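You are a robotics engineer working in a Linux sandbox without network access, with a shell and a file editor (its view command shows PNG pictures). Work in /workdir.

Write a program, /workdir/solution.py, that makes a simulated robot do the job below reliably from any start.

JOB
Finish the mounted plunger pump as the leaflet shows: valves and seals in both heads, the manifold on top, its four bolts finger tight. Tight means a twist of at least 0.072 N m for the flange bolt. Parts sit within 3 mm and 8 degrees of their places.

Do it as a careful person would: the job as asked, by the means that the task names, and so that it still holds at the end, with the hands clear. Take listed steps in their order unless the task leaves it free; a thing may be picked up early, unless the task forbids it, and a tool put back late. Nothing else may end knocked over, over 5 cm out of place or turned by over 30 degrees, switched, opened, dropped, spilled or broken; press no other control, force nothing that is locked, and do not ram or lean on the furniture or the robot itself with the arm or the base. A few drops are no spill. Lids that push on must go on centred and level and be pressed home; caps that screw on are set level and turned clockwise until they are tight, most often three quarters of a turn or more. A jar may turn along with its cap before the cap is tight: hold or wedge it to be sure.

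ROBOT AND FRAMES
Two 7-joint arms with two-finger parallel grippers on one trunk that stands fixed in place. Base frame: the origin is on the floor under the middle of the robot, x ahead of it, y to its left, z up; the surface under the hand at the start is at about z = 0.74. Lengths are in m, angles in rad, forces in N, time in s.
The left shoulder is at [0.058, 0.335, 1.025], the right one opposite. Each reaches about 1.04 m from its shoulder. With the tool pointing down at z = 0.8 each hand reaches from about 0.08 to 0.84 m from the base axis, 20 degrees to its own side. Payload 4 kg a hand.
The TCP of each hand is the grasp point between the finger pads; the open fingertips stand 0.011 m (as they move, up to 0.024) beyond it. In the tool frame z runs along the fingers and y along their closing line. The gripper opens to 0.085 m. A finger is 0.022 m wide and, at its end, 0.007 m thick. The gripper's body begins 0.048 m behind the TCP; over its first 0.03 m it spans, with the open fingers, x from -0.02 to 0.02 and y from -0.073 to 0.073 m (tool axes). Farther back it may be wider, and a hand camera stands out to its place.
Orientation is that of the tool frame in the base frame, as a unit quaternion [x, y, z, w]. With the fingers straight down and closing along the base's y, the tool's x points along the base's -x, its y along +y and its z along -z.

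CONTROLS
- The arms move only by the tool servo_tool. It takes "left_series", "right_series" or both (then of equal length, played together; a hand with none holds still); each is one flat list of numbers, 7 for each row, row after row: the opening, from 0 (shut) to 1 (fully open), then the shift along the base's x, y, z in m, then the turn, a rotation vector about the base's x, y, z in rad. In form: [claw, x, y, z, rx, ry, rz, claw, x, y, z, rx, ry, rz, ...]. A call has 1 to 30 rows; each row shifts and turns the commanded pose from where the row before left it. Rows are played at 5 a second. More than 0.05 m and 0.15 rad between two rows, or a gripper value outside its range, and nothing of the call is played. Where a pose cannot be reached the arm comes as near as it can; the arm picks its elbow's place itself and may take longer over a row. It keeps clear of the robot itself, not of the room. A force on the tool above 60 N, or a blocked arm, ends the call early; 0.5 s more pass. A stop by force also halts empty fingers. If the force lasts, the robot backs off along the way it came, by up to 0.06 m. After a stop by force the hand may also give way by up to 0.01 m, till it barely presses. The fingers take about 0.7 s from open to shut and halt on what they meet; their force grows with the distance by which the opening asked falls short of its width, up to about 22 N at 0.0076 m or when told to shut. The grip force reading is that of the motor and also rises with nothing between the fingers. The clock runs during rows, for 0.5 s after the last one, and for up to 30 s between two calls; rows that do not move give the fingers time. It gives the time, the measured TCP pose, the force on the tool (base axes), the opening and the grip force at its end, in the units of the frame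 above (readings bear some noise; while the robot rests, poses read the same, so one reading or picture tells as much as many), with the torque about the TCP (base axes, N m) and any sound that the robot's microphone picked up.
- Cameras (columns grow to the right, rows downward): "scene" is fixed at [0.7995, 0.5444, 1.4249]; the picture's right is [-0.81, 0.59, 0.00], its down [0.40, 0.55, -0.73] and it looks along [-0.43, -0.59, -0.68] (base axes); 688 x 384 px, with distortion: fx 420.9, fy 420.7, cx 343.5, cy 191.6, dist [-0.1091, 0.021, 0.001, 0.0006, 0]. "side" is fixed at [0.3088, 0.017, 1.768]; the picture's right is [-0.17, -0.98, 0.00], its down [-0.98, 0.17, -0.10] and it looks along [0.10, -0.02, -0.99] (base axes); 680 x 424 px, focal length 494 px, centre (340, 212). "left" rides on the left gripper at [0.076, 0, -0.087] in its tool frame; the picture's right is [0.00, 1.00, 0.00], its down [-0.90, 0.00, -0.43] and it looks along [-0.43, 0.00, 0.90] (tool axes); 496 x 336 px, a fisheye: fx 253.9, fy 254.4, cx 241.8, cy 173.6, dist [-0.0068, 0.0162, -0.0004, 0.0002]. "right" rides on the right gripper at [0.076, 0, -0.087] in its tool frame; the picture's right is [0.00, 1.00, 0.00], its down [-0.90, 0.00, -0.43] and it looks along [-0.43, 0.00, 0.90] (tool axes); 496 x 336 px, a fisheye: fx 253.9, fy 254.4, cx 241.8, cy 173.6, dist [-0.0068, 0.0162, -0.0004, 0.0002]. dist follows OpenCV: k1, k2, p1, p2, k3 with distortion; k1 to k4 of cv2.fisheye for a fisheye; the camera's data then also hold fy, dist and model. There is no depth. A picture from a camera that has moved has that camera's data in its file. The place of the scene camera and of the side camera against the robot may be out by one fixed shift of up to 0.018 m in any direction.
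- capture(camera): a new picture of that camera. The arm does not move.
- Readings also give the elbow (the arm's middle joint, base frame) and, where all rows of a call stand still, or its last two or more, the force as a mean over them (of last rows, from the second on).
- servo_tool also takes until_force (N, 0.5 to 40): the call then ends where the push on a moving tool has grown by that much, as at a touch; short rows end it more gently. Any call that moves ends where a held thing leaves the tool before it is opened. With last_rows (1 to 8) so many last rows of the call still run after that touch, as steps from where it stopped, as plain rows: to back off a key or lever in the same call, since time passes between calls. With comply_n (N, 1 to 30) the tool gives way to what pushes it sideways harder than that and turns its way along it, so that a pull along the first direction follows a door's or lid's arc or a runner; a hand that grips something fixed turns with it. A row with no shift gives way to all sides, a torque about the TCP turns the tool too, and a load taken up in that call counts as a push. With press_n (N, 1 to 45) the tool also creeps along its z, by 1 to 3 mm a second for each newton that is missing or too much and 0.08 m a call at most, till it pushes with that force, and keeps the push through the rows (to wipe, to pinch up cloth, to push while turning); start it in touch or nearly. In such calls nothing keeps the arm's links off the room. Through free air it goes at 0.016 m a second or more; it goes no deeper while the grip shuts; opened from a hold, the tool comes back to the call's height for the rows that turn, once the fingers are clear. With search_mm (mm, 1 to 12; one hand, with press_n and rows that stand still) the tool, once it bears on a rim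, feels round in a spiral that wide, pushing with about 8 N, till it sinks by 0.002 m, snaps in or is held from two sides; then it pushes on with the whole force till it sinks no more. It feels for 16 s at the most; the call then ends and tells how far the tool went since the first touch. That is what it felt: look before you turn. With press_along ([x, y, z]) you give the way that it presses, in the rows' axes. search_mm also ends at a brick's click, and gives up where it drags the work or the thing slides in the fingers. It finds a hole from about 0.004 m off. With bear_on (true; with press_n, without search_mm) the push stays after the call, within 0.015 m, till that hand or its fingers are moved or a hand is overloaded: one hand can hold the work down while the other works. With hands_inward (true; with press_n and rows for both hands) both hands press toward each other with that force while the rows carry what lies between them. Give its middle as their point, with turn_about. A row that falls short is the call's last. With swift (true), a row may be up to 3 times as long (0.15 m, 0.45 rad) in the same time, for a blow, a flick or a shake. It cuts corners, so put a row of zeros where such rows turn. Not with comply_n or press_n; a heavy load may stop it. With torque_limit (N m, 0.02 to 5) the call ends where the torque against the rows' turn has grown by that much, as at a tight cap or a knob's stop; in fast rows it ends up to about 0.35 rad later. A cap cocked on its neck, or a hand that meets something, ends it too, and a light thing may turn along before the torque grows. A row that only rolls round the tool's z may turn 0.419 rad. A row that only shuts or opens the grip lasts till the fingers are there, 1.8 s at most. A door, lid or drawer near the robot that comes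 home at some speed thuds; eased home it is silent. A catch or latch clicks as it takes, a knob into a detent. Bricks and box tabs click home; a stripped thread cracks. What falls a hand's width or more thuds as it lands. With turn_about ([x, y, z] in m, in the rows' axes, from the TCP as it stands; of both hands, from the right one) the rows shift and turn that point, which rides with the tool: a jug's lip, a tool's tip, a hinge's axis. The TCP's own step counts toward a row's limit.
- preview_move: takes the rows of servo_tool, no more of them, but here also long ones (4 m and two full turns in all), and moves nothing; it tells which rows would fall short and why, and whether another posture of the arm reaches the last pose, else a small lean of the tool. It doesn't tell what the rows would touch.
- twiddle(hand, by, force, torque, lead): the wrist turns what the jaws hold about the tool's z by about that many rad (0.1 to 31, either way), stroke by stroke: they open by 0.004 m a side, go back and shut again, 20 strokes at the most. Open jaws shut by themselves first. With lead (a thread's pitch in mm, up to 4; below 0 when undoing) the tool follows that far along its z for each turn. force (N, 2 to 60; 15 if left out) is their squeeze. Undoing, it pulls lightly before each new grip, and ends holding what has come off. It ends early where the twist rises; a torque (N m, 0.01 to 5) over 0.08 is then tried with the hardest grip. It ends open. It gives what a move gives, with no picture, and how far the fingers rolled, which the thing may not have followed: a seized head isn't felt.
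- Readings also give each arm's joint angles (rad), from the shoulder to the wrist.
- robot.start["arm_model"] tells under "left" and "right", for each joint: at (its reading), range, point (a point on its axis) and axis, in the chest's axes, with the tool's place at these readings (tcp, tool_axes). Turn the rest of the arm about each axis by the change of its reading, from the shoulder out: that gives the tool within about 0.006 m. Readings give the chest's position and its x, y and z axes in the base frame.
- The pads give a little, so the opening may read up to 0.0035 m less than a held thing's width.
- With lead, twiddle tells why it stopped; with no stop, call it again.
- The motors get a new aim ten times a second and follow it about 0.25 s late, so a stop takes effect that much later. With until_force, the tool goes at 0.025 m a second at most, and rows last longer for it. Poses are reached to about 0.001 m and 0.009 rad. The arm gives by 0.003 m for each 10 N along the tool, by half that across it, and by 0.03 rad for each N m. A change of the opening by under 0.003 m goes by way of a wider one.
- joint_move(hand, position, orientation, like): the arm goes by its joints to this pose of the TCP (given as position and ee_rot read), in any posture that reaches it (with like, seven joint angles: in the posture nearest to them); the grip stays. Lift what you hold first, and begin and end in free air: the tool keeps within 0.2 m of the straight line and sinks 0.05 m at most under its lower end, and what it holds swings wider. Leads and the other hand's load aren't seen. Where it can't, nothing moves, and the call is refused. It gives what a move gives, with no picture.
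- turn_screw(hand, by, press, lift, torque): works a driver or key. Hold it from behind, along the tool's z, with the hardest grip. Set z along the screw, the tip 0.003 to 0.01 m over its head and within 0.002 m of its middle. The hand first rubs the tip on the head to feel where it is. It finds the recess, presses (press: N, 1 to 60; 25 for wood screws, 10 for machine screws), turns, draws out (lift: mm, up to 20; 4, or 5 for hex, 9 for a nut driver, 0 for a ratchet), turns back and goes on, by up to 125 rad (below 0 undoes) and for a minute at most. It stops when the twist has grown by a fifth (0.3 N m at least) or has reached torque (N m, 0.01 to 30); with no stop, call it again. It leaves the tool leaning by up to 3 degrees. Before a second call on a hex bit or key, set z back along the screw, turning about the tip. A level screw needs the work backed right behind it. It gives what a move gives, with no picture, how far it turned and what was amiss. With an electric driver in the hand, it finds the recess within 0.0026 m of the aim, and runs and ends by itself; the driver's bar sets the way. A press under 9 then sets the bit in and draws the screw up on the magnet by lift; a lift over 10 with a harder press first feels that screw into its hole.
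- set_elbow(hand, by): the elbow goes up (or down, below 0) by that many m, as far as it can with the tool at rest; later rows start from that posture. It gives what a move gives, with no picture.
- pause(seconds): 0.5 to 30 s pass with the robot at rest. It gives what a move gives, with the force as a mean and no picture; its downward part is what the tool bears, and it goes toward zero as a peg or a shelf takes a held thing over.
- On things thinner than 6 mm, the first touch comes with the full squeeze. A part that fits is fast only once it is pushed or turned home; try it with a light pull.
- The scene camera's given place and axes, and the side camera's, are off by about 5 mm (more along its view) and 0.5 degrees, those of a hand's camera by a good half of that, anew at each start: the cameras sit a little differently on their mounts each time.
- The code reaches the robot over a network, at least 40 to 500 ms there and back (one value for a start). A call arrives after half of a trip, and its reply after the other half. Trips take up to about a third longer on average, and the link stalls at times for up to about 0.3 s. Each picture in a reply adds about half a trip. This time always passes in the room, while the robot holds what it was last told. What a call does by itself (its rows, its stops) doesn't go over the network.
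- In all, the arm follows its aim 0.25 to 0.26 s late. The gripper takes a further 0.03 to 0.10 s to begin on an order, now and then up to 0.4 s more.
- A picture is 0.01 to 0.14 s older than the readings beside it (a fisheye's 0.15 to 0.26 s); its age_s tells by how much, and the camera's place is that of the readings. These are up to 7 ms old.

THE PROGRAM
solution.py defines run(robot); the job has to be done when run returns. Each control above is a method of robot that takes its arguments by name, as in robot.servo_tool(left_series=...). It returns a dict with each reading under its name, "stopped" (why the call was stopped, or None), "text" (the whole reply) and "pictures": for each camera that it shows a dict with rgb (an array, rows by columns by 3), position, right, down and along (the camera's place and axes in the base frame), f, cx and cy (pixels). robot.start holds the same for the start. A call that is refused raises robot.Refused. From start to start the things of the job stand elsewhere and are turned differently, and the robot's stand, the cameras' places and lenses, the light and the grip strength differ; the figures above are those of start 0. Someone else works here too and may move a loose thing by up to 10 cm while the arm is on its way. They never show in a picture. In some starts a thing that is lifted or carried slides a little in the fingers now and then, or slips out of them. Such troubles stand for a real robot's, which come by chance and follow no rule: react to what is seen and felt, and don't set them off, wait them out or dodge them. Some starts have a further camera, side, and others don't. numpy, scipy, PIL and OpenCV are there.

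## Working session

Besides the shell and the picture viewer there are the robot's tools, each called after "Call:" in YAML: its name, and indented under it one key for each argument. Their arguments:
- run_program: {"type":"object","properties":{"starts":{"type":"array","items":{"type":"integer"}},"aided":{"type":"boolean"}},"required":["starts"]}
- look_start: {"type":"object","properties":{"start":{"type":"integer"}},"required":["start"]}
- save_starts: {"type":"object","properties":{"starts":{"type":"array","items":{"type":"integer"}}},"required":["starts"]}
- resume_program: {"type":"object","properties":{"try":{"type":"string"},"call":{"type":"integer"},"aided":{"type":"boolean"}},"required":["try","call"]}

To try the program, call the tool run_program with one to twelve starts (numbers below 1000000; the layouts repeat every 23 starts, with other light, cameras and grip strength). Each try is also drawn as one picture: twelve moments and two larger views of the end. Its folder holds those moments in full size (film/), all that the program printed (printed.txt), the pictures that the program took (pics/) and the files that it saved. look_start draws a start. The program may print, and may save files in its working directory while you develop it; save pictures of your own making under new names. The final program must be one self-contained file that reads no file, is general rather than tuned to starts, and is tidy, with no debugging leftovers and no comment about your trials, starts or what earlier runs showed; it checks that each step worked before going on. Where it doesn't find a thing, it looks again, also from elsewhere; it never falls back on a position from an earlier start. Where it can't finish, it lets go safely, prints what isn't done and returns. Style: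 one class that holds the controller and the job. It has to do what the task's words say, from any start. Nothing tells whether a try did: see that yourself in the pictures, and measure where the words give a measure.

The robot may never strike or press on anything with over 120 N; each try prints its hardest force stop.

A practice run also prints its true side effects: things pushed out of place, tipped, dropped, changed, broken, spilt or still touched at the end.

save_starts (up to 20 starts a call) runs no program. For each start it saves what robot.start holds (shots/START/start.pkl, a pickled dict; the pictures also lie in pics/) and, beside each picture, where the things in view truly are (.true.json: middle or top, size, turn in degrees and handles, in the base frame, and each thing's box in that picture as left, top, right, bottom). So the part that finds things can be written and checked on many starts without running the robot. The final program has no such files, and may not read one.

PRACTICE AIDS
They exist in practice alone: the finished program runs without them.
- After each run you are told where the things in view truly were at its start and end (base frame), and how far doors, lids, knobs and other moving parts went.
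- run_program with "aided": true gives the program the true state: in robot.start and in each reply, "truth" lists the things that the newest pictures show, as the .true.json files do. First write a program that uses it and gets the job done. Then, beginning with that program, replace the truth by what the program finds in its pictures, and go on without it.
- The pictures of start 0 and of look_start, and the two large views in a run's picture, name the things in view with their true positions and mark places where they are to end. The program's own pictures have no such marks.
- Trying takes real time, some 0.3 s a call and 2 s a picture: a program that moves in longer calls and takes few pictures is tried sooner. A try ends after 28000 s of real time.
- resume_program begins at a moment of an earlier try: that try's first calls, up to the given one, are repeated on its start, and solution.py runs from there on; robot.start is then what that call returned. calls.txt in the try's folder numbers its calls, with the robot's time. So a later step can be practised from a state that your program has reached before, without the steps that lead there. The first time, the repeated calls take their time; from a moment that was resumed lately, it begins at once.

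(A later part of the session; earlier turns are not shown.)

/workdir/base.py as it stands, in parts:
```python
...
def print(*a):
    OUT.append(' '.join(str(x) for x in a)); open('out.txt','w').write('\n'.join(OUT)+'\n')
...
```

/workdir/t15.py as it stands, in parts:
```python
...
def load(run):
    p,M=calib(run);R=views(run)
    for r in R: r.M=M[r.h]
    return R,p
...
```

```bash
cd /workdir; cat > ov2.sh <<'E'
# compact story of a run
grep -E "Trouble|Trying|#drop|#plan|#located|#room|#slid|Traceback|Error|finished" runs/$1/out.txt | sed -E -e 's/array|[()]//g; s/ +/ /g; s/suction valve|delivery valve//; s/^\[ *([0-9]+)\.[0-9]\]/\1/' -e "s/#located (.*) \[([^]]*)\], \[[^]]*\], '(.*)'/L \3 \2/; s/#plan ([a-z_]*) ([0-9.]*) .*(left|right) (t[^ ]*).*/P \1 \2 \3 \4/; s/(0\.[0-9]{3})[0-9]/\1/g; s/Trouble: injected drop.//" | awk 'NF>1' | awk '{k=$2 $3 $4; if(!($2=="L" && k==p)) printf "%s; ", $0; p=k} END{print ""}' | cut -c1-${2:-3000}
E
for r in 393 394 395 396 399 401; do echo "== $r"; sh ov2.sh 023_start$r; done
```

```text
== 393
114 L blue  0.524, 0.015, 0.759, -0. ; 114 P blue 2.51 right t0.262; 135 #drop blue 14 19 [ 0. -0.122 0.102 -1.402 0.263]; 298 Trying again: the blue  sits badly.; 301 L askew blue  0.625, -0.17 , 0.835, 0. ; 303 L blue  0.624, -0.163, 0.834, -0. ; 303 P blue 0.06 right t0.000; 343 Trouble: the blue  does not go in.; 508 Trying again: the blue  sits badly.; 511 L blue  0.624, -0.164, 0.836, 0. ; 511 P blue 0.06 right t0.000; 553 Trouble: the blue  does not go in.; 553 Not finished too many. Still to fit: blue , blue suction valve, white delivery valve, white delivery valve, port seal, port seal, manifold, flange bolt, flange bolt, flange bolt, flange bolt. Bolts not tight: 4.; 
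== 394
137 L blue 0.272, 0.634, 0.760, 0. ; 137 P blue 0.08 left t0.000; 152 #drop blue 8 25 [-1.680e-01 1.490e-01 1.290e-01 1.745e+00 1.000e-03]; 262 L fallen blue 0.313, 0.598, 0.754, 5.5851; 272 P fallen_blue 5.06 left t-0.908; 300 L blue  0.312, 0.747, 0.759, -0. ; 300 P blue 0.08 left t0.000; 336 L blue  0.517, 0.525 , 0.760, -0. ; 336 P blue 1.73 left t-0.262; 353 #drop blue 6 11 [ 1.000e-03 1.200e-01 1.040e-01 1.749e+00 -2.590e-01]; 521 Trouble: no blue  is to be seen.; 690 Trouble: no blue  is to be seen.; 690 Not finished too many. Still to fit: blue , white delivery valve, white delivery valve, port seal, port seal, manifold, flange bolt, flange bolt, flange bolt, flange bolt. Bolts not tight: 4.; 
== 395
120 L blue  0.448 , 0.047, 0.759, -0. ; 120 P blue 0.15 right t0.000; 131 Trouble: the blue  is not between the fingers.; 184 L blue  0.435, -0.011, 0.759, -0. ; 184 P blue 0.09 right t0.000; 198 #drop blue 3 20 [-0.14 0.089 0.129 -0.526 -0. ]; 376 L blue  0.539, 0.062, 0.759, -0. ; 376 P blue 1.09 right t0.140; 419 L fallen blue  0.386, -0.010, 0.754, 3.0543; 453 P fallen_blue 3.89 right t0.000; 494 L fallen blue 0.326, 0.109, 0.754, 3.2289; 504 P fallen_blue 5.01 right t0.663; 532 L blue  0.327, 0.138, 0.759, -0. ; 532 P blue 0.09 right t0.000; 546 #drop blue 3 13 [-1.410e-01 1.870e-01 8.400e-02 -1.916e+00 -1.000e-03]; 717 Trouble: no blue  is to be seen.; 885 Trouble: no blue  is to be seen.; 885 Not finished too many. Still to fit: blue , white delivery valve, white delivery valve, port seal, port seal, manifold, flange bolt, flange bolt, flange bolt, flange bolt. Bolts not tight: 4.; 
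== 396
120 L blue  0.407, 0.129, 0.759, -0. ; 120 P blue 0.25 right t0.000; 127 Trouble: the blue  has been moved.; 185 L blue  0.369 , 0.162, 0.760, -0. ; 185 P blue 0.08 left t0.000; 200 #drop blue 4 22 [-0.155 0.166 0.131 0.869 0.008]; 266 L blue  0.414, 0.164, 0.760, -0. ; 266 P blue 0.08 left t0.000; 299 L fallen blue 0.313, 0.166, 0.754, 1.6581; 299 #room 12.8 0.5 ['manifold'] False; 335 L manifold 0.297, 0.082, 0.763, 0.027; 335 Trouble: the manifold cannot be reached.; 510 L fallen blue 0.313, 0.167, 0.754, 1.6581; 510 #room 18.2 0.4 ['manifold'] False; 545 L manifold 0.297, 0.082, 0.763, 0.027; 545 Trouble: the manifold cannot be reached.; 716 L fallen blue 0.313, 0.166, 0.754, 1.6581; 751 P fallen_blue 5.95 left t0.000; 792 Trouble: the left hand did not arrive stopped in row 13 left hand: the held thing left the tool; the commanded pose is now the measured one.; 792 Not finished too many. Still to fit: blue , white delivery valve, white delivery valve, port seal, port seal, manifold, flange bolt, flange bolt, flange bolt, flange bolt. Bolts not tight: 4.; 
== 399
115 L blue  0.608, 0.419, 0.76 , -0. ; 115 P blue 0.56 left t0.000; 130 #drop blue 11 27 [ 1.700e-02 1.490e-01 1.300e-01 1.742e+00 -1.000e-03]; 314 L blue  0.631, 0.195, 0.760, -0. ; 314 P blue 0.56 left t0.000; 352 L fallen blue 0.559, 0.278, 0.758, 2.7925; 386 L askew blue 0.562, 0.277, 0.76 , 0. ; 389 L fallen blue 0.560, 0.278, 0.758, 2.7925; 389 P fallen_blue 8.04 left t0.349; 444 L fallen blue 0.378, 0.424, 0.754, 4.4506; 453 P fallen_blue 4.87 left t0.663; 477 L blue  0.378, 0.423, 0.76 , -0. ; 477 P blue 0.08 left t0.000; 493 #drop blue 4 16 [-1.180e-01 3.060e-01 8.600e-02 4.367e+00 3.000e-03]; 561 L inverted blue 0.321, 0.421, 0.759, 0. ; 571 P inverted_blue 4.02 left t0.663; 597 L fallen blue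 0.383, 0.421, 0.754, 1.6581; 606 P fallen_blue 5.06 left t0.663; 632 L blue  0.384, 0.420, 0.760, -0. ; 632 P blue 0.08 left t0.000; 671 L white  0.434 , 0.131, 0.758, -0. ; 671 P white 0.11 right t0.000; 687 #drop white 13 21 [-1.000e-03 -1.180e-01 1.290e-01 -2.618e+00 -2.000e-03]; 865 L white  0.505, 0.213, 0.763, -0. ; 865 P white 0.55 left t0.000; 904 Trouble: no white  is to be seen.; 1067 Trouble: no white  is to be seen.; 1225 Trouble: no white  is to be seen.; 1225 Not finished too many. Still to fit: white , port seal, port seal, manifold, flange bolt, flange bolt, flange bolt, flange bolt. Bolts not tight: 4.; 
== 401
128 L blue 0.318, 0.157, 0.759, 0. ; 128 P blue 0.08 right t0.000; 145 #drop blue 12 24 [-0.073 -0.032 0.131 -1.745 0. ]; 217 L blue  0.506, 0.201, 0.764 , -0. ; 217 P blue 0.89 left t-0.140; 263 L fallen blue 0.406, 0.030, 0.754, 5.4105; 299 P fallen_blue 4.2 left t0.349; 353 L fallen blue 0.377, 0.120, 0.754, 4.7124; 364 P fallen_blue 5.05 left t-0.908; 393 L blue  0.376 , 0.120, 0.759, -0. ; 393 P blue 0.08 left t0.000; 410 #drop blue 9 15 [ 2.000e-03 1.190e-01 1.040e-01 1.568e+00 -1.000e-03]; 587 L fallen blue 0.733, 0.028, 0.754, 1.309 ; 623 P fallen_blue 6.29 left t-0.698; 663 Trouble: the fallen blue  is not between the fingers.; 841 L fallen blue 0.732, 0.028, 0.754, 1.309 ; 876 P fallen_blue 6.25 left t-0.698; 918 Trouble: the fallen blue  is not between the fingers.; 918 Not finished too many. Still to fit: blue , white delivery valve, white delivery valve, port seal, port seal, manifold, flange bolt, flange bolt, flange bolt, flange bolt. Bolts not tight: 4.; 
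```

```bash
cd /workdir; cat lv.py; grep -n "at pick\|#plan\|leaflet" runs/023_start401/out.txt | tail -6 | cut -c1-200; python lv.py 023_start401 650 665 | cut -c1-260; grep "at pick\|#plan" runs/023_start396/out.txt | tail -2;  python lv.py 023_start396 778 793 blue| cut -c1-260
```

```text
import sys,dev,numpy as np
from scipy.spatial.transform import Rotation
np.set_printoptions(precision=1,suppress=True,linewidth=250)
def tip(r,h):
    A=Rotation.from_quat(r[h+'_ee_rot']).as_matrix();return np.array(r[h+'_position'])+.024*A[:,2],np.degrees([np.arctan2(-A[0,1],A[1,1]),np.arctan2(-A[2,0],-A[2,2])])
def view(run,t0,t1,name=None):
    L=dev.spylog(run);t=0;last=None
    for e in L:
        r=e['reply'] or {};t=r.get('time_s',t);a=e['args']
        h=a.get('camera') or a.get('hand') or ('left' if 'left_series' in a else 'right')
        if 'time_s' in r: last=r
        if not t0<=t<=t1: continue
        p,o=tip(last,h);s=f"{e['n']} {t:.1f} {e.get('who','')[:26]} {h[0]}"
        if e['name']!='capture':
            s+=f" n{len(a.get(h+'_series',[]))//7} {p*1000} {o} w{r[h+'_grip_width']*1000:.1f} g{r[h+'_grasp_force']:.0f} F{np.array(r[h+'_wrist_force'])} T{np.array(r[h+'_wrist_torque'])*100} {(r['stopped'] or '')[8:62]}"
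            s+=''.join(' |'+l for l in r['text'].split('\n') if 'sound' in l or 'heard' in l)
        T=[x for x in r.get('truth') or [] if (name in x['name'] if name else x['size'][0]<.03)]
        if T:
            x=min(T,key=lambda x:np.linalg.norm(np.array(x['centre'])-p));s+=f" || {x['name'][:5]} {(np.array(x['centre'])*1000).round().astype(int)} y{x['yaw']:.0f} t{x['tilt']}"
        print(s)
if __name__=='__main__': view(sys.argv[1],float(sys.argv[2]),float(sys.argv[3]),*sys.argv[4:])
34:[  393.1] #plan blue 0.08 [0.376 0.121 0.75  1.571 0.   ] left t0.000 t1.571 o0.000 d0.010 w0.015 o0.029 c0.000
35:[  404.4] #at pick [ 0.2 -0.9  0.4 -2.8  0. ] 0.0149
55:[  623.5] #plan fallen_blue 6.29 [ 0.729  0.028  0.749  2.967 -0.698] left t-0.698 t1.571 o0.004 d0.006 w0.020 o0.026 c5.791
56:[  662.4] #at pick [1.5 1.1 6.2 2.3 2. ] 0.0265
75:[  876.5] #plan fallen_blue 6.25 [ 0.729  0.029  0.749  2.88  -0.698] left t-0.698 t1.571 o0.004 d0.006 w0.020 o0.026 c5.791
76:[  917.0] #at pick [ 0.7  0.5  6.4 -2.   0.7] 0.0265
219 655.4 move<glide<hover<pick<carr l n3 [696.2  69.2 805.9] [-154.8    0.2] w34.6 g0 F[ 0.1  0.  -0.6] T[-2. -2. -1.]  || white [673 111 750] y-60 t0
220 658.1 move<glide<travel<hover<pi l n9 [728.9  28.6 809.8] [170.1 -40.1] w26.5 g0 F[ 0.3  0.1 -0.4] T[-3.  0.  3.]  || blue  [733  28 748] y168 t90
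221 658.1 capture<pick<carry<put_awa l || blue  [733  28 748] y168 t90
222 662.4 move<feel<pick<carry<put_a l n14 [730.4  29.4 755.2] [170.1 -39.9] w26.5 g0 F[ 0.7 -0.1  0.4] T[-2.  3. -4.] in row 14 (left hand): the force on the tool changed b || blue  [733  28 748] y168 t90
223 663.4 still<set_opening<pick<car l n1 [730.4  29.  755.6] [170.1 -40. ] w26.5 g0 F[-0.4 -0.4 -0.2] T[ 1.  4. -1.]  || blue  [733  28 748] y168 t90
[  751.5] #plan fallen_blue 5.95 [0.322 0.167 0.746 0.087 0.   ] left t0.000 t4.712 o0.008 d0.009 w0.020 o0.026 c2.800
[  789.0] #at pick [ 0.9 -1.2 -0.4  0.8  1.7] 0.0202
280 782.2 move<glide<hover<pick<carr l n3 [325.5 221.4 805.2] [5.  0.1] w33.9 g0 F[-0.2  0.3 -0.5] T[-2.  0.  3.]  || blue  [314 167 748] y6 t90
281 783.7 move<glide<travel<hover<pi l n4 [320.5 168.1 801.8] [ 5.  -0.5] w26.2 g0 F[-0.4 -0.3  0.2] T[-1.  1. -1.]  || blue  [314 167 748] y6 t90
282 783.7 capture<pick<carry<put_awa l || blue  [314 167 748] y6 t90
283 787.6 move<feel<pick<carry<put_a l n13 [322.2 166.  745.4] [4.9 0.1] w26.2 g0 F[0.1 0.4 0.1] T[-6.  0. -1.]  || blue  [314 167 748] y6 t90
284 789.0 still<set_opening<pick<car l n1 [322.5 166.1 745.6] [5.  0.1] w20.2 g35 F[ 0.1  0.3 -0.2] T[-3.  0. -4.]  || blue  [314 166 748] y5 t90
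285 792.6 move<glide<travel<lower<_d l n13 [348.4 441.9 806. ] [45.  0.] w0.0 g28 F[ 0.7 -1.   0.4] T[1. 1. 1.] in row 13 (left hand): the held thing left the tool; t || blue  [341 313 748] y-154 t90
```

```bash
cd /workdir; sh ov2.sh 023_start397; python - <<'E'
import pickle,numpy as np
L=pickle.load(open('runs/023_start397/log.pkl','rb'))
for e in L:
    r=e['reply']
    if r and any('flange' in t['name'] and t['tilt']>20 for t in r.get('truth') or []):
        print(e['n'],r.get('time_s'),e['who']);break
E
```

```text
123 L blue  0.351, 0.007, 0.76 , -0. ; 123 P blue 0.08 right t0.000; 138 #drop blue 11 22 [-1.570e-01 -1.000e-01 9.900e-02 -1.739e+00 1.000e-03]; 307 L blue  0.538, 0.148, 0.760, -0. ; 307 P blue 0.08 right t0.000; 336 L fallen blue  0.490, -0.117, 0.754, 1.309 ; 358 P fallen_blue 2.41 right t0.000; 387 L fallen blue  0.426, -0.297, 0.754, 1.0472; 397 P fallen_blue 5.06 right t-0.908; 422 L blue  0.426 , -0.358, 0.759, -0. ; 422 P blue 0.84 right t-0.140; 438 #drop blue 10 26 [-0.107 -0.137 0.13 -2.405 -0.135]; 499 L fallen blue  0.466, -0.434, 0.754, 5.8469; 514 P fallen_blue 0.5 right t0.000; 537 L fallen blue  0.465, -0.434, 0.754, 4.7124; 546 P fallen_blue 5.06 right t-0.908; 572 L blue  0.464, -0.434, 0.760, -0. ; 572 P blue 1.0 right t-0.140; 615 L white  0.590, 0.436, 0.759, -0. ; 615 P white 0.93 left t-0.140; 632 #drop white 11 23 [-0.014 0.118 0.102 2.029 -0.138]; 693 L white  0.370, 0.277, 0.759, -0. ; 693 P white 0.92 left t-0.140; 705 Trouble: the white  is not between the fingers.; 772 L white  0.396, 0.225, 0.758, -0. ; 772 P white 0.08 right t0.000; 809 L white  0.603, 0.264, 0.763 , -0. ; 809 P white 1.13 left t0.000; 822 #drop white 6 13 [-6.000e-03 1.560e-01 1.010e-01 2.967e+00 -2.000e-03]; 888 L white  0.602, 0.263, 0.763, -0. ; 888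 P white 1.13 left t0.000; 912 Not finished end of test. Still to fit: port seal, port seal, manifold, flange bolt, flange bolt, flange bolt, flange bolt. Bolts not tight: 4.; 
150 378.0 move<glide<travel<lower<_dropping
```

```bash
cd /workdir && ls && wc -l vis.py parts.py geo.py job.py && cat job.py
```

```text
base.py
cal.py
cal004.pkl
cal007.pkl
core.py
det0.txt
det1.txt
dev.py
drop.py
drop2.py
dump.py
dump.txt
e1.py
e2.py
e3.py
e4.py
e5.py
e6.py
e7.py
ed.py
ex1.py
ex2.py
ex3.py
ex4.py
f0.txt
f1.txt
fake.py
fit2.py
geo.py
geo_old.py
hook.py
job.py
job_old.py
jv.py
land.py
lay.py
lv.py
mk.py
mk.sh
mont.py
ov.sh
ov2.sh
parts.py
pics
pm.py
pm2.py
pm3.py
runs
shots
slips.py
solution.py
sp.py
start0
t.py
t1.py
t10.py
t11.py
t12.py
t13.py
t14.py
t15.py
t16.py
t17.py
t18.py
t19.py
t2.py
t20.py
t21.py
t22.py
t23.py
t24.py
t25.py
t26.py
t27.py
t28.py
t29.py
t3.py
t30.py
t31.py
t32.py
t33.py
t34.py
t35.py
t36.py
t37.py
t38.py
t39.py
t4.py
t40.py
t41.py
t5.py
t6.py
t7.py
t8.py
t9.py
v1
v2
v3
vis.py
  370 vis.py
  203 parts.py
  561 geo.py
  672 job.py
 1806 total


# ---------------------------------------------------------------- the job

HEADS = (-HEAD_OFFSET, HEAD_OFFSET)
STEPS = [*((kind, 0, y) for kind in ("blue", "white", "seal") for y in HEADS), ("manifold", 0, 0),
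         *(("bolt", x, y) for y in HEADS for x in (HOLE_OFFSET, -HOLE_OFFSET))]
NAMES = {"blue": "blue suction valve", "white": "white delivery valve", "seal": "port seal",
         "manifold": "manifold", "bolt": "flange bolt", "block": "bolt block"}
NAMES.update({kind: f"{kind.split()[0]} {NAMES[upright(kind)]}" for kind in SIZES if kind not in NAMES})
WORK_CENTRE, WORK_HALF = (0.55, 0.0), (0.32, 0.7)
INNER_STATIONS = [(0.5, 0.33, -0.11), (0.36, 0.33, -0.11), (0.36, 0.11, -0.33),
                  (0.5, 0.11, -0.33), (0.64, 0.11, -0.33), (0.64, 0.33, -0.11)]
OUTER_STATIONS = [(0.58, 0.52, -0.52), (0.45, 0.55, -0.55), (0.32, 0.55, -0.55)]
POSTURE = [0.0, 0.25, 0.0, 1.5, 0.0, 1.4, 2.55]
ATTEMPTS = 6
OUT_OF_REACH = 11.0
# The cost of a grip above which room is made first, and the cost of moving a thing out of the way.
AWKWARD = {"manifold": 4.0, "bolt": 4.5, "blue": 8.0, "white": 8.0, "seal": 8.0}
BOTHER = {"manifold": 5.0, "bolt": 2.0, "blue": 3.0, "white": 3.0}


class PumpJob:
    """Finishes the plunger pump with the two hands and their cameras."""

    def __init__(self, robot):
        self.robot = robot
        self.state = dict(robot.start)
        self.opening = dict.fromkeys(SIDE, STROKE)
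        self.lag = dict.fromkeys(SIDE, np.zeros(3))
        self.mounts = dict.fromkeys(SIDE, np.zeros(6))
        self.active = "right"
        self.held = None
        self.pump = None
        self.unsure = True
        self.measured = False
        self.fixed = [Record(kind="trunk", pose=np.array([0, 0, TABLE, 0]))]
        self.loose = []
        self.doubtful = []
        self.fitted = []
        self.tight = []

    # ---- moving

    def call(self, control, **arguments):
        try:
            reply = getattr(self.robot, control)(**arguments)
        except self.robot.Refused as refusal:
            raise RuntimeError(f"{control} was refused: {refusal}") from refusal
        self.state.update(reply)
        if reply.get("stopped"):
            self.lag = dict.fromkeys(SIDE, np.zeros(3))
        return reply

    def pose(self, hand):
        axes = Rotation.from_quat(self.state[f"{hand}_ee_rot"]).as_matrix()
        pose = np.r_[self.state[f"{hand}_position"] + TIP * axes[:, 2],
                     np.arctan2(-axes[0, 1], axes[1, 1]), np.arctan2(-axes[2, 0], -axes[2, 2])]
        wrist = wrist_offset(hand, pose)
        middle = np.arctan2(wrist[1], wrist[0]) + 2.8 * SIDE[hand]
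        pose[3] = middle + wrapped(pose[3] - middle)
        return pose

    def hands(self):
        return {hand: self.pose(hand) for hand in SIDE}

    def rows(self, hand, path):
        """Rows for servo_tool. They count from the last aim, which the measured pose misses by the lag."""
        axes = tool_axes(path)
        points = np.vstack([self.state[f"{hand}_position"] + self.lag[hand], path[:, :3] - TIP * axes[..., 2]])
        turns = Rotation.concatenate([Rotation.from_quat(self.state[f"{hand}_ee_rot"]), Rotation.from_matrix(axes)])
        return np.c_[np.full(len(path), self.opening[hand] / STROKE), np.diff(points, axis=0),
                     (turns[1:] * turns[:-1].inv()).as_rotvec()]

    def move(self, stops, step=0.04, **options):
        """Take each hand along straight lines through its stops. Returns why it ended early, or None."""
        while any(len(ahead) for ahead in stops.values()):
            paths = {hand: np.vstack(between([self.pose(hand), *ahead], step, 0.135))
                     for hand, ahead in stops.items() if len(ahead)}
            count = min(max(map(len, paths.values())), 30)
            played = {hand: path[np.minimum(np.arange(count), len(path) - 1)] for hand, path in paths.items()}
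            series = {f"{hand}_series": self.rows(hand, path).ravel().tolist() for hand, path in played.items()}
            stopped = self.call("servo_tool", **series, **options)["stopped"]
            if stopped:
                return stopped
            for hand, path in played.items():
                self.lag[hand] = 0.75 * np.clip((path[-1] - self.pose(hand))[:3], -0.004, 0.004)
            stops = {hand: path[30:] for hand, path in paths.items()}
        return None

    def glide(self, stops):
        """Move through free air, coming to rest at each stop, and check that the hands arrive."""
        stopped = self.move({hand: np.repeat(ahead, 3, axis=0) for hand, ahead in stops.items()})
        for hand, ahead in stops.items():
            if stopped or np.linalg.norm((self.pose(hand) - ahead[-1])[:3]) > 0.008:
                raise RuntimeError(f"the {hand} hand did not arrive ({stopped or 'out of reach'})")

    def feel(self, goal, force):
        """Go slowly to goal or till the hand meets that force. Returns how far short of goal it ends."""
        way = (goal - self.pose(self.active))[:3]
        self.move({self.active: [goal, goal]}, step=0.005, until_force=force)
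        return (goal - self.pose(self.active))[:3] @ way / (np.linalg.norm(way) + 1e-9)

    def still(self, rows, **options):
        row = [self.opening[self.active] / STROKE, 0, 0, 0, 0, 0, 0]
        return self.call("servo_tool", **{f"{self.active}_series": row * rows}, **options)

    def width(self):
        return self.state[f"{self.active}_grip_width"]

    def set_opening(self, opening):
        self.opening[self.active] = opening
        self.still(1)

    def roll(self, opening, by, **options):
        """Set the opening, then turn the upright hand by that yaw. Returns why it ended early, or None."""
        self.opening[self.active] = opening
        count = int(abs(by) / 0.4) + 1
        rows = np.zeros((count + 1, 7))
        rows[:, 0], rows[1:, 4:] = opening / STROKE, -by / count * tool_axes(self.pose(self.active))[:, 2]
        return self.call("servo_tool", **{f"{self.active}_series": rows.ravel().tolist()}, **options)["stopped"]

    def maps(self, *left_out):
        return height_maps([thing for thing in self.fixed + self.loose + self.fitted
                            if not any(thing is other for other in left_out)])

    def body(self, hand):
        """Points on a hand and on what it holds."""
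        points = gripper_points(round(max(self.opening[hand], self.state[f"{hand}_grip_width"]), 3))
        if self.held and hand == self.held.grip.hand:
            return np.vstack([points, load_points(self.held.thing.kind, self.held.grip)])
        return points

    def above(self, hand, pose, maps):
        """The lowest pose over this one from which the hand may travel."""
        return raised(pose, lift_needed(maps, pose, self.body(hand))[0])

    def route(self, hand, goal, maps):
        here = self.pose(hand)
        start = self.above(hand, here, maps)
        stops = find_route(hand, start, goal, self.body(hand), maps)
        return stops if stops is None or start[2] == here[2] else [start, *stops]

    def take_over(self, hand):
        """Make this the working hand, with the other one out of its way."""
        if hand != self.active:
            self.park()
            self.active = hand

    def travel(self, goal, maps):
        stops = self.route(self.active, goal, maps)
        if stops is None:
            raise RuntimeError(f"the {self.active} hand finds no free way")
        self.glide({self.active: stops or [goal]})

    def hover(self, hand, opening, pose):
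        """Bring the hand over a pose, at that opening."""
        self.take_over(hand)
        maps = self.maps()
        if abs(opening - self.opening[hand]) > 0.001:
            self.glide({hand: [self.above(hand, self.pose(hand), maps)]})
        self.opening[hand] = opening
        self.travel(self.above(hand, pose, maps), maps)

    def parking(self, hand):
        side = SIDE[hand]
        return np.array([0.35, 0.45 * side, 0.98, side * np.clip(side * self.pose(hand)[3], 0.9, 4), 0])

    def park(self):
        self.travel(self.parking(self.active), self.maps())

    def unfold(self, hand):
        """Bring an arm into the posture that its reach is reckoned for."""
        axes = tool_axes(np.array([0, 0, 0, 0.6 * SIDE[hand], 0]))
        self.call("joint_move", hand=hand, position=[0.45, 0.33 * SIDE[hand], 1.08],
                  orientation=Rotation.from_matrix(axes).as_quat().tolist(), like=POSTURE)
        self.lag[hand] = np.zeros(3)

    def untwist(self):
        """Unfold the working arm if its wrist has flipped over, as it may when the hand leans far outward."""
        if abs(self.state[f"{self.active}_joint angles"][4]) > 1.6:
            self.park()
            self.unfold(self.active)

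    # ---- looking

    def capture(self, hand):
        picture = self.call("capture", camera=hand)["pictures"][hand]
        return make_view(picture, hand, self.state[f"{hand}_grip_width"])

    def mounted(self, views):
        return [remounted(view, self.mounts[view.hand]) for view in views]

    def look(self, hand, point, yaw=None, earlier=(), farther=0.0, maps=None):
        """A picture of the point, taken near that yaw if possible and from elsewhere than the earlier ones."""
        self.take_over(hand)
        maps, near = maps or self.maps(), self.pose(hand)
        near[3:] = near[3] if yaw is None else yaw, 0
        poses = look_poses(hand, point[:3], maps, self.body(hand), near, [view.eye for view in earlier], farther)
        for pose, _ in zip(poses, range(6)):
            if self.route(hand, pose, maps) is not None:
                self.travel(pose, maps)
                return self.capture(hand)
        raise RuntimeError(f"the {hand} hand finds no place to look from")

    def overview(self, stations):
        """Pictures from high above; a station gives x and the y of the left and of the right hand."""
        self.park()
        views = []
        for x, *sideways in stations:
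            goals = {}
            for hand, y in zip(SIDE, sideways):
                self.opening[hand] = 0.034
                bearing = np.arctan2(y - SHOULDER[hand][1], x - SHOULDER[hand][0])
                goals[hand] = [np.array([x, y, 1.026, SIDE[hand] * max(SIDE[hand] * bearing + 0.15, 0), 0])]
            self.move(goals)
            self.move(goals)
            views += [self.capture(hand) for hand in SIDE]
        self.glide({hand: [self.parking(hand)] for hand in SIDE})
        return views

    def on_pump(self, x, y, height=0.0):
        return self.pump.pose + np.r_[turned([x, y, height], self.pump.pose[3]), 0]

    def find_pump(self, views):
        """Find the pump and the leaflet in the overview; returns whether the pump was there."""
        pose, score = max((find_flange_pair([view for view in views if view.hand == hand], HEAD_OUTLINE,
                                            (*WORK_CENTRE, FLANGE), WORK_HALF) for hand in SIDE), key=lambda f: f[1])
        print('#pump', pose.round(4), round(score, 2))
        if score < 0.22:
            return False
        pose, self.mounts, _ = calibrate(views, pose)
        self.pump = Record(kind="pump", pose=right_way_round(self.mounted(views), pose, (*HOSE_END, -0.027), 0.0115))
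        self.fixed[1:] = [self.pump, Record(kind="edges", pose=self.on_pump(0, 0, KERB - FLANGE))]
        pose, score = find_leaflet(self.mounted(views), (*WORK_CENTRE, TABLE), WORK_HALF)
        print('#leaflet', pose.round(4), round(score, 2))
        if score > 0.4:
            self.fixed.append(Record(kind="leaflet", pose=pose))
        return True

    def measure_pump(self, views):
        """Find the pump, then look at its heads from near, turning each hand, to fix its pose and the cameras'."""
        if not self.find_pump(views) and not self.find_pump(views + self.overview(OUTER_STATIONS)):
            raise RuntimeError("the pump was not found")
        close = []
        for hand, head in zip(SIDE, sorted(flange_middles(self.pump.pose), key=lambda head: -head[1])):
            for yaw in (0.5, 1.8, 3.1, 3.1, 1.8):
                earlier = [view for view in close[-2:] if view.hand == hand]
                close.append(self.look(hand, head, SIDE[hand] * yaw, earlier))
        self.pump.pose, self.mounts, found = calibrate(views + close, self.pump.pose)
        print('#pump', self.pump.pose.round(4), [(m * 1000).round(1) for m in self.mounts.values()], (found[-10:] * 100).astype(int))
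        self.measured = np.median(found[len(views):].reshape(len(SIDE), -1), axis=1).min() > 0.5
        if not self.measured:
            raise RuntimeError("the pictures of the pump do not agree")
        return close

    def spare(self, kind):
        """The loose things of a kind, in any posture."""
        return [thing for thing in self.loose if upright(thing.kind) == kind]

    def wanted(self, kind):
        """How many parts of a kind are still to be fitted."""
        return sum(step[0] == kind for step in STEPS[len(self.fitted):])

    def read_table(self, views):
        """List the loose things that the views show; returns whether all that is still needed is surely among them."""
        views, centre, half = self.mounted(views), self.on_pump(-0.02, 0)[:2], (0.29, 0.6)
        large, seen = [], []
        for kind, outline, top, yaws in (("block", BLOCK_OUTLINE, BLOCK_TOP, np.radians(np.arange(-45, 45, 3))),
                                         ("dish", arc(0.083, 120), TABLE + 0.013, [0.0])):
            pose, score = find_outline(views, outline, (*centre, top), half, yaws)
            print('#', kind, pose.round(4), round(score, 2))
            if score > 0.3:
                large.append(Record(kind=kind, pose=pose))
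        if self.wanted("manifold"):
            pose, score = find_flange_pair(views, MANIFOLD_OUTLINE, (*centre, TABLE + MANIFOLD.rest), half)
            print('#manifold', pose.round(4), round(score, 2))
            if score > 0.22:
                large.append(Record(kind="manifold", pose=right_way_round(views, pose, (0, KNOB, 0.024), 0.0158)))
        maps = height_maps(self.fixed + self.fitted + large)
        self.doubtful = list(PARTS)
        for tried in (slice(1), slice(1, None)):
            for kind in self.doubtful:
< truncated lines 389-476 >
... other is not thing]
        self.held = plan

    def holds(self, kind, widest):
        return SIZES[kind].width - 0.003 < self.width() < widest + 0.004

    def release(self):
        self.set_opening(self.held.grip.width + 0.006)
        self.held = None

    def lower(self, seat):
        """Carry the held thing over a seat and lower it till it meets something; returns the pose aimed at."""
        grip, maps = self.held.grip, self.maps()
        poses, costs = seat_poses(seat, grip, maps)
        costs = np.where(reach_slack(grip.hand, poses) > 0, np.minimum(costs, 20), np.inf)
        goal = poses[np.argmin(costs + effort(self.pose(grip.hand), poses))]
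        self.travel(self.above(grip.hand, goal, maps), maps)
        if not self.holds(seat.kind, grip.width):
            raise RuntimeError(f"the {NAMES[seat.kind]} slipped out of the fingers")
        self.feel(goal, 4)
        return goal

    def insert(self, seat):
        """Put the held thing into its seat, feeling for it where the thing comes down on the rim."""
        for search in (3, 6, 10):
            goal = self.lower(seat)
            print('#insert', ((self.pose(self.active) - goal) * 1000).round(1))
            if self.pose(self.active)[2] > goal[2] + 0.0025:
                r = self.still(3, press_n=4, search_mm=search, press_along=[0, 0, -1])
                print('#search', ((self.pose(self.active) - goal) * 1000).round(1), (r['stopped'] or '')[28:90])
            if self.pose(self.active)[2] < goal[2] + 0.004:
                if seat.kind == "bolt":
                    seat.pose[3] = goal[3] - np.pi / 2 + np.pi / 6 * (self.width() > 0.0142)
                self.release()
                return
        raise RuntimeError(f"the {NAMES[seat.kind]} does not go in")

    def carry(self, plan):
        """Take a thing to its seat as planned, tipping it on the way if the seat is for another posture."""
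        thing, seat = plan.thing, plan.seat
        self.pick(plan)
        if thing.kind != seat.kind:
            plan.grip = tipped(thing.kind, plan.grip)
            thing.kind, thing.pose = seat.kind, seat.pose
        if seat.floor > TABLE:
            self.insert(seat)
        else:
            self.lower(seat)
            self.release()

    def put_down(self):
        """Free the hand after a mishap: what it still holds goes back where it came from."""
        if self.held and self.holds(self.held.thing.kind, self.held.grip.width):
            thing = self.held.thing
            self.lower(Record(kind=thing.kind, pose=thing.pose, floor=TABLE))
            self.loose.append(thing)
        self.held = None
        if self.opening[self.active] == 0:
            self.set_opening(min(self.width() + 0.007, STROKE))

    def slide(self, thing):
        """Draw a thing out of a tight spot without lifting it."""
        plan = self.prepared(thing, lambda: plan_slide(thing, self.maps(thing), self.hands()))
        self.pick(plan)
        start = self.pose(self.active)
        self.feel(start + (*plan.shift[:2], 0.0007, 0, 0), 15)
        thing.pose = thing.pose + (*(self.pose(self.active) - start)[:2], 0, 0)
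        print('#slid', plan.shift, thing.pose)
        self.release()
        self.loose.append(thing)
        self.untwist()

    def places(self, thing, kind, avoid=()):
        """Seats at which a thing can wait as that kind: a bolt in the block's empty holes, others on bare table."""
        if kind != "bolt":
            return free_places(thing, kind, self.maps(thing), avoid)
        holes = [np.r_[block.pose[:2] + turned(hole, block.pose[3]), BLOCK_TOP + 0.02, 0]
                 for block in self.spare("block") for hole in BLOCK_HOLES]
        return [Record(kind="bolt", pose=hole, floor=BLOCK_TOP) for hole in holes
                if all(np.linalg.norm((bolt.pose - hole)[:2]) > 0.01 for bolt in self.spare("bolt"))]

    def put_away(self, thing, kind, avoid=()):
        """Move a thing to where it waits as that kind, easy to take and clear of the points to avoid."""
        for block in self.spare("block") if kind == "bolt" else []:
            self.locate(nearer_hand(block.pose), block)
        places = self.places(thing, kind, avoid)
        if not places:
            raise RuntimeError(f"there is no place to put the {NAMES[thing.kind]}")
        plan = self.prepared(thing, lambda: self.plan([thing], places))
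        self.carry(plan)
        thing.pose = plan.seat.pose
        self.loose.append(thing)
        self.untwist()

    def recover(self, part):
        """Take a dropped part one step on: tip it toward upright or, if the hand has no room to, lay it out afresh."""
        kind = TIPPED.get(part.kind)
        if kind and any(self.plan([part], [place]).cost < OUT_OF_REACH for place in self.places(part, kind)):
            self.put_away(part, kind)
            return
        lifting = self.plan([part], [Record(kind=part.kind, pose=part.pose, floor=TABLE)])
        if lifting.cost < OUT_OF_REACH or not self.make_room(lifting):
            self.put_away(part, part.kind)

    def make_room(self, plan):
        """Ease an awkward grip by moving other things away or sliding the thing aside; returns whether it did."""
        def easiest(gone):
            maps = self.maps(thing, *gone)
            return min(plan_carry(thing, plan.seat, maps, self.hands()), plan_slide(thing, maps, self.hands()),
                       key=lambda way: way.cost)

        thing = plan.thing
        movable = [other for other in self.loose if other is not thing and other.kind in BOTHER
                   and other.pose[2] < TABLE + 0.045 and gap_between(thing, other) < 0.12]
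        gone, best = movable, easiest(movable)
        for other in sorted(movable, key=lambda other: -BOTHER[other.kind]):
            fewer = [each for each in gone if each is not other]
            trial = easiest(fewer)
            if trial.cost <= best.cost + BOTHER[other.kind]:
                gone, best = fewer, trial
        print('#room', round(plan.cost, 1), round(best.cost, 1), [other.kind for other in gone], hasattr(best, "shift"))
        if best.cost + sum(BOTHER[other.kind] for other in gone) >= plan.cost:
            return False
        for other in gone:
            self.put_away(other, other.kind, low_points(best))
        if hasattr(best, "shift"):
            self.slide(thing)
        return True

    def stow_covered_bolts(self, manifold_seat):
        """Stand those bolts in the block that the fitted manifold would hang over."""
        hole = Record(kind="bolt", pose=self.on_pump(HOLE_OFFSET, -HEAD_OFFSET, PARTS["bolt"].seat), floor=FLANGE)
        later = height_maps([*self.fixed, *self.spare("block"), manifold_seat])
        for bolt in self.spare("bolt"):
            cost = plan_carry(bolt, hole, later, self.hands()).cost
            if cost > AWKWARD["bolt"] and any(self.plan([bolt], [place]).cost < cost - 1
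                                              for place in self.places(bolt, "bolt")):
                self.put_away(bolt, "bolt")

    def fetch(self, thing, seat):
        """Bring a thing to a seat on the pump, after standing it up or making room around it if need be."""
        planner = partial(self.plan, [thing], [seat])
        plan = self.prepared(thing, planner)
        for _ in range(ATTEMPTS):
            if thing.kind != seat.kind:
                self.recover(thing)
                plan = self.prepared(thing, planner)
        if thing.kind == seat.kind and plan.cost > AWKWARD[seat.kind] and self.make_room(plan):
            plan = self.prepared(thing, planner)
        self.carry(plan)

    # ---- checking

    def touch(self, point, opening=0.0, force=5):
        """Press the fingertips on a point; returns how far above it they come to rest (-0.005 if on nothing)."""
        plan = plan_touch(point, opening, self.maps(), self.hands())
        if plan.cost == np.inf:
            raise RuntimeError("a seat cannot be reached")
        self.hover(plan.hand, opening, raised(plan.pose, 0.012))
        height = self.feel(raised(plan.pose, -0.005), force) - 0.005
        print('#touch', round(height * 1000, 1))
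        return height

    def inspect(self, seat):
        """Press a part home and check it. Returns its pose, or None if the seat is empty."""
        self.fitted.append(seat)
        try:
            return self.inspect_manifold(seat) if seat.kind == "manifold" else self.inspect_part(seat)
        finally:
            self.fitted.pop()

    def inspect_part(self, seat):
        if seat.kind == "blue":
            high = self.touch(np.r_[seat.pose[:2], FLANGE])
            if high > 0.0015:
                return np.r_[seat.pose[:2], FLANGE + high, 0]
            view, = self.mounted([self.look(self.active, np.r_[seat.pose[:2], FLANGE])])
            print('#blue', share_like(view, "blue", seat.pose))
            return seat.pose if share_like(view, "blue", seat.pose) > 0.4 else None
        high = self.touch(seat.pose, 0.0215 if seat.kind == "seal" else 0.0)
        return seat.pose + (0, 0, high, 0) if high > -0.003 else None

    def inspect_manifold(self, seat):
        highs, views = [], []
        for end in flange_middles(seat.pose):
            highs.append(self.touch(end + (0, 0, 0.0005), force=10))
            for _ in range(2):
                views.append(self.look(self.active, end, earlier=views[-1:]))
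        found = locate_manifold(self.mounted(views), seat.pose + (0, 0, np.mean(highs), 0), 0.001)
        print('#seated', None if found is None else ((found.pose - seat.pose) * 1000).round(1))
        if found is None or min(highs) < -0.003:
            return None
        return np.r_[found.pose[:2], seat.pose[2] + max(highs), found.pose[3]]

    # ---- the steps

    def fit(self, kind, x, y):
        """Fit a part at that place of the pump, a bolt at that place of the manifold; one that sits badly is reset."""
        base = next(thing.pose for thing in self.fixed + self.fitted
                    if thing.kind == ("manifold" if kind == "bolt" else "pump"))
        pose = np.r_[base[:2] + turned([x, y], base[3]), FLANGE + SIZES[kind].seat, base[3]]
        seat = Record(kind=kind, pose=pose, floor=FLANGE)
        pose = self.inspect(seat) if kind in self.doubtful else None
        if pose is None:
            if not self.spare(kind):
                raise RuntimeError(f"no {NAMES[kind]} is to be seen")
            if kind == "manifold":
                self.stow_covered_bolts(seat)
            self.fetch(self.plan(self.spare(kind), [seat]).thing, seat)
            pose = self.inspect(seat)
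        for _ in range(2):
            if pose is not None and not is_seated(pose, seat):
                print(f"Trying again: the {NAMES[kind]} sits badly.")
                self.loose.append(Record(kind=kind, pose=pose))
                self.fetch(self.loose[-1], seat)
                pose = self.inspect(seat)
        if pose is None or not is_seated(pose, seat):
            raise RuntimeError(f"the {NAMES[kind]} is not in its seat")
        seat.pose = np.r_[pose[:2], seat.pose[2], pose[3]]
        self.fitted.append(seat)

    def screw_down(self, bolt):
        """Turn a bolt clockwise, stroke by stroke, till two grips in a row meet the twist of a tight bolt."""
        plan = plan_strokes(bolt, self.maps(bolt))
        if plan.cost == np.inf:
            raise RuntimeError("a bolt cannot be reached")
        opening, flat, last = PARTS["bolt"].width + 0.009, np.pi / 3, plan.pose[3] - plan.stroke
        print('#strokes', plan.hand, plan.pose.round(3), round(plan.stroke, 2), round(plan.cost, 2))
        self.hover(plan.hand, opening, plan.pose)
        if self.feel(plan.pose, 4) > 0.003:
            raise RuntimeError("the fingers met something on the way to a bolt")
        yaw, total, stops, top = plan.pose[3], 0.0, 0, bolt.pose[2]
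        while total < 60:
            stopped = self.roll(0.0, min(last - yaw, -0.5), torque_limit=TWIST)
            by = yaw - self.pose(plan.hand)[3]
            total += by
            print('#stroke', round(by, 2), round(total, 1), self.width(), self.state[f"{plan.hand}_wrist_torque"], self.state[f"{plan.hand}_wrist_force"], ((self.pose(plan.hand) - plan.pose)[:3] * 1000).round(1), stopped and stopped[28:70])
            if not self.holds("bolt", PARTS["bolt"].width):
                raise RuntimeError("a bolt is not between the fingers")
            stops = (stops + 1 if by < 0.6 else 1) if stopped else 0
            if stops == 2:
                break
            back = flat * np.floor((plan.pose[3] - yaw + by + 0.1) / flat)
            yaw += back - by
            self.roll(opening, back)
            sunk = min(PITCH * total / (2 * np.pi), top - FLANGE - PARTS["bolt"].seat + THREAD)
            self.move({plan.hand: [np.r_[plan.pose[:2], plan.pose[2] - sunk, yaw, 0]]})
        self.set_opening(opening)
        bolt.pose[3] = self.pose(plan.hand)[3] - np.pi / 2
        return stops == 2

    def tighten(self, bolt):
        """Screw a bolt down and feel that its head has come down on the flange."""
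        home = FLANGE + PARTS["bolt"].seat - THREAD
        for _ in range(3):
            twisted = self.screw_down(bolt)
            bolt.pose[2] = home
            bolt.pose[2] += self.touch(bolt.pose[:3])
            if twisted and abs(bolt.pose[2] - home) < 0.0015:
                self.tight.append(bolt)
                return
        raise RuntimeError("a flange bolt is not tight")

    def persist(self, step, *arguments):
        """Do a step. After a mishap, free the hand, look the table over anew and do it again."""
        for _ in range(ATTEMPTS):
            try:
                if self.unsure:
                    self.put_down()
                    self.untwist()
                    self.survey()
                    self.unsure = False
                return step(*arguments)
            except RuntimeError as trouble:
                print(f"Trouble: {trouble}.")
                self.unsure = True
        raise RuntimeError("too many attempts at one step")

    def assemble(self):
        for hand in sorted(SIDE, key=lambda hand: SIDE[hand] * self.state[f"{hand}_position"][1]):
            self.unfold(hand)
        for step in STEPS:
            self.persist(self.fit, *step)
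        for bolt in [seat for seat in self.fitted if seat.kind == "bolt"]:
            self.persist(self.tighten, bolt)

    def run(self):
        try:
            self.assemble()
            print("The pump is finished.")
        except RuntimeError as trouble:
            unfitted = ", ".join(NAMES[kind] for kind, *_ in STEPS[len(self.fitted):]) or "nothing"
            print(f"Not finished ({trouble}). Still to fit: {unfitted}. Bolts not tight: {4 - len(self.tight)}.")
        try:
            self.put_down()
            self.park()
        except RuntimeError as trouble:
            print(f"The hand is not clear: {trouble}.")


def run(robot):
    PumpJob(robot).run()
```

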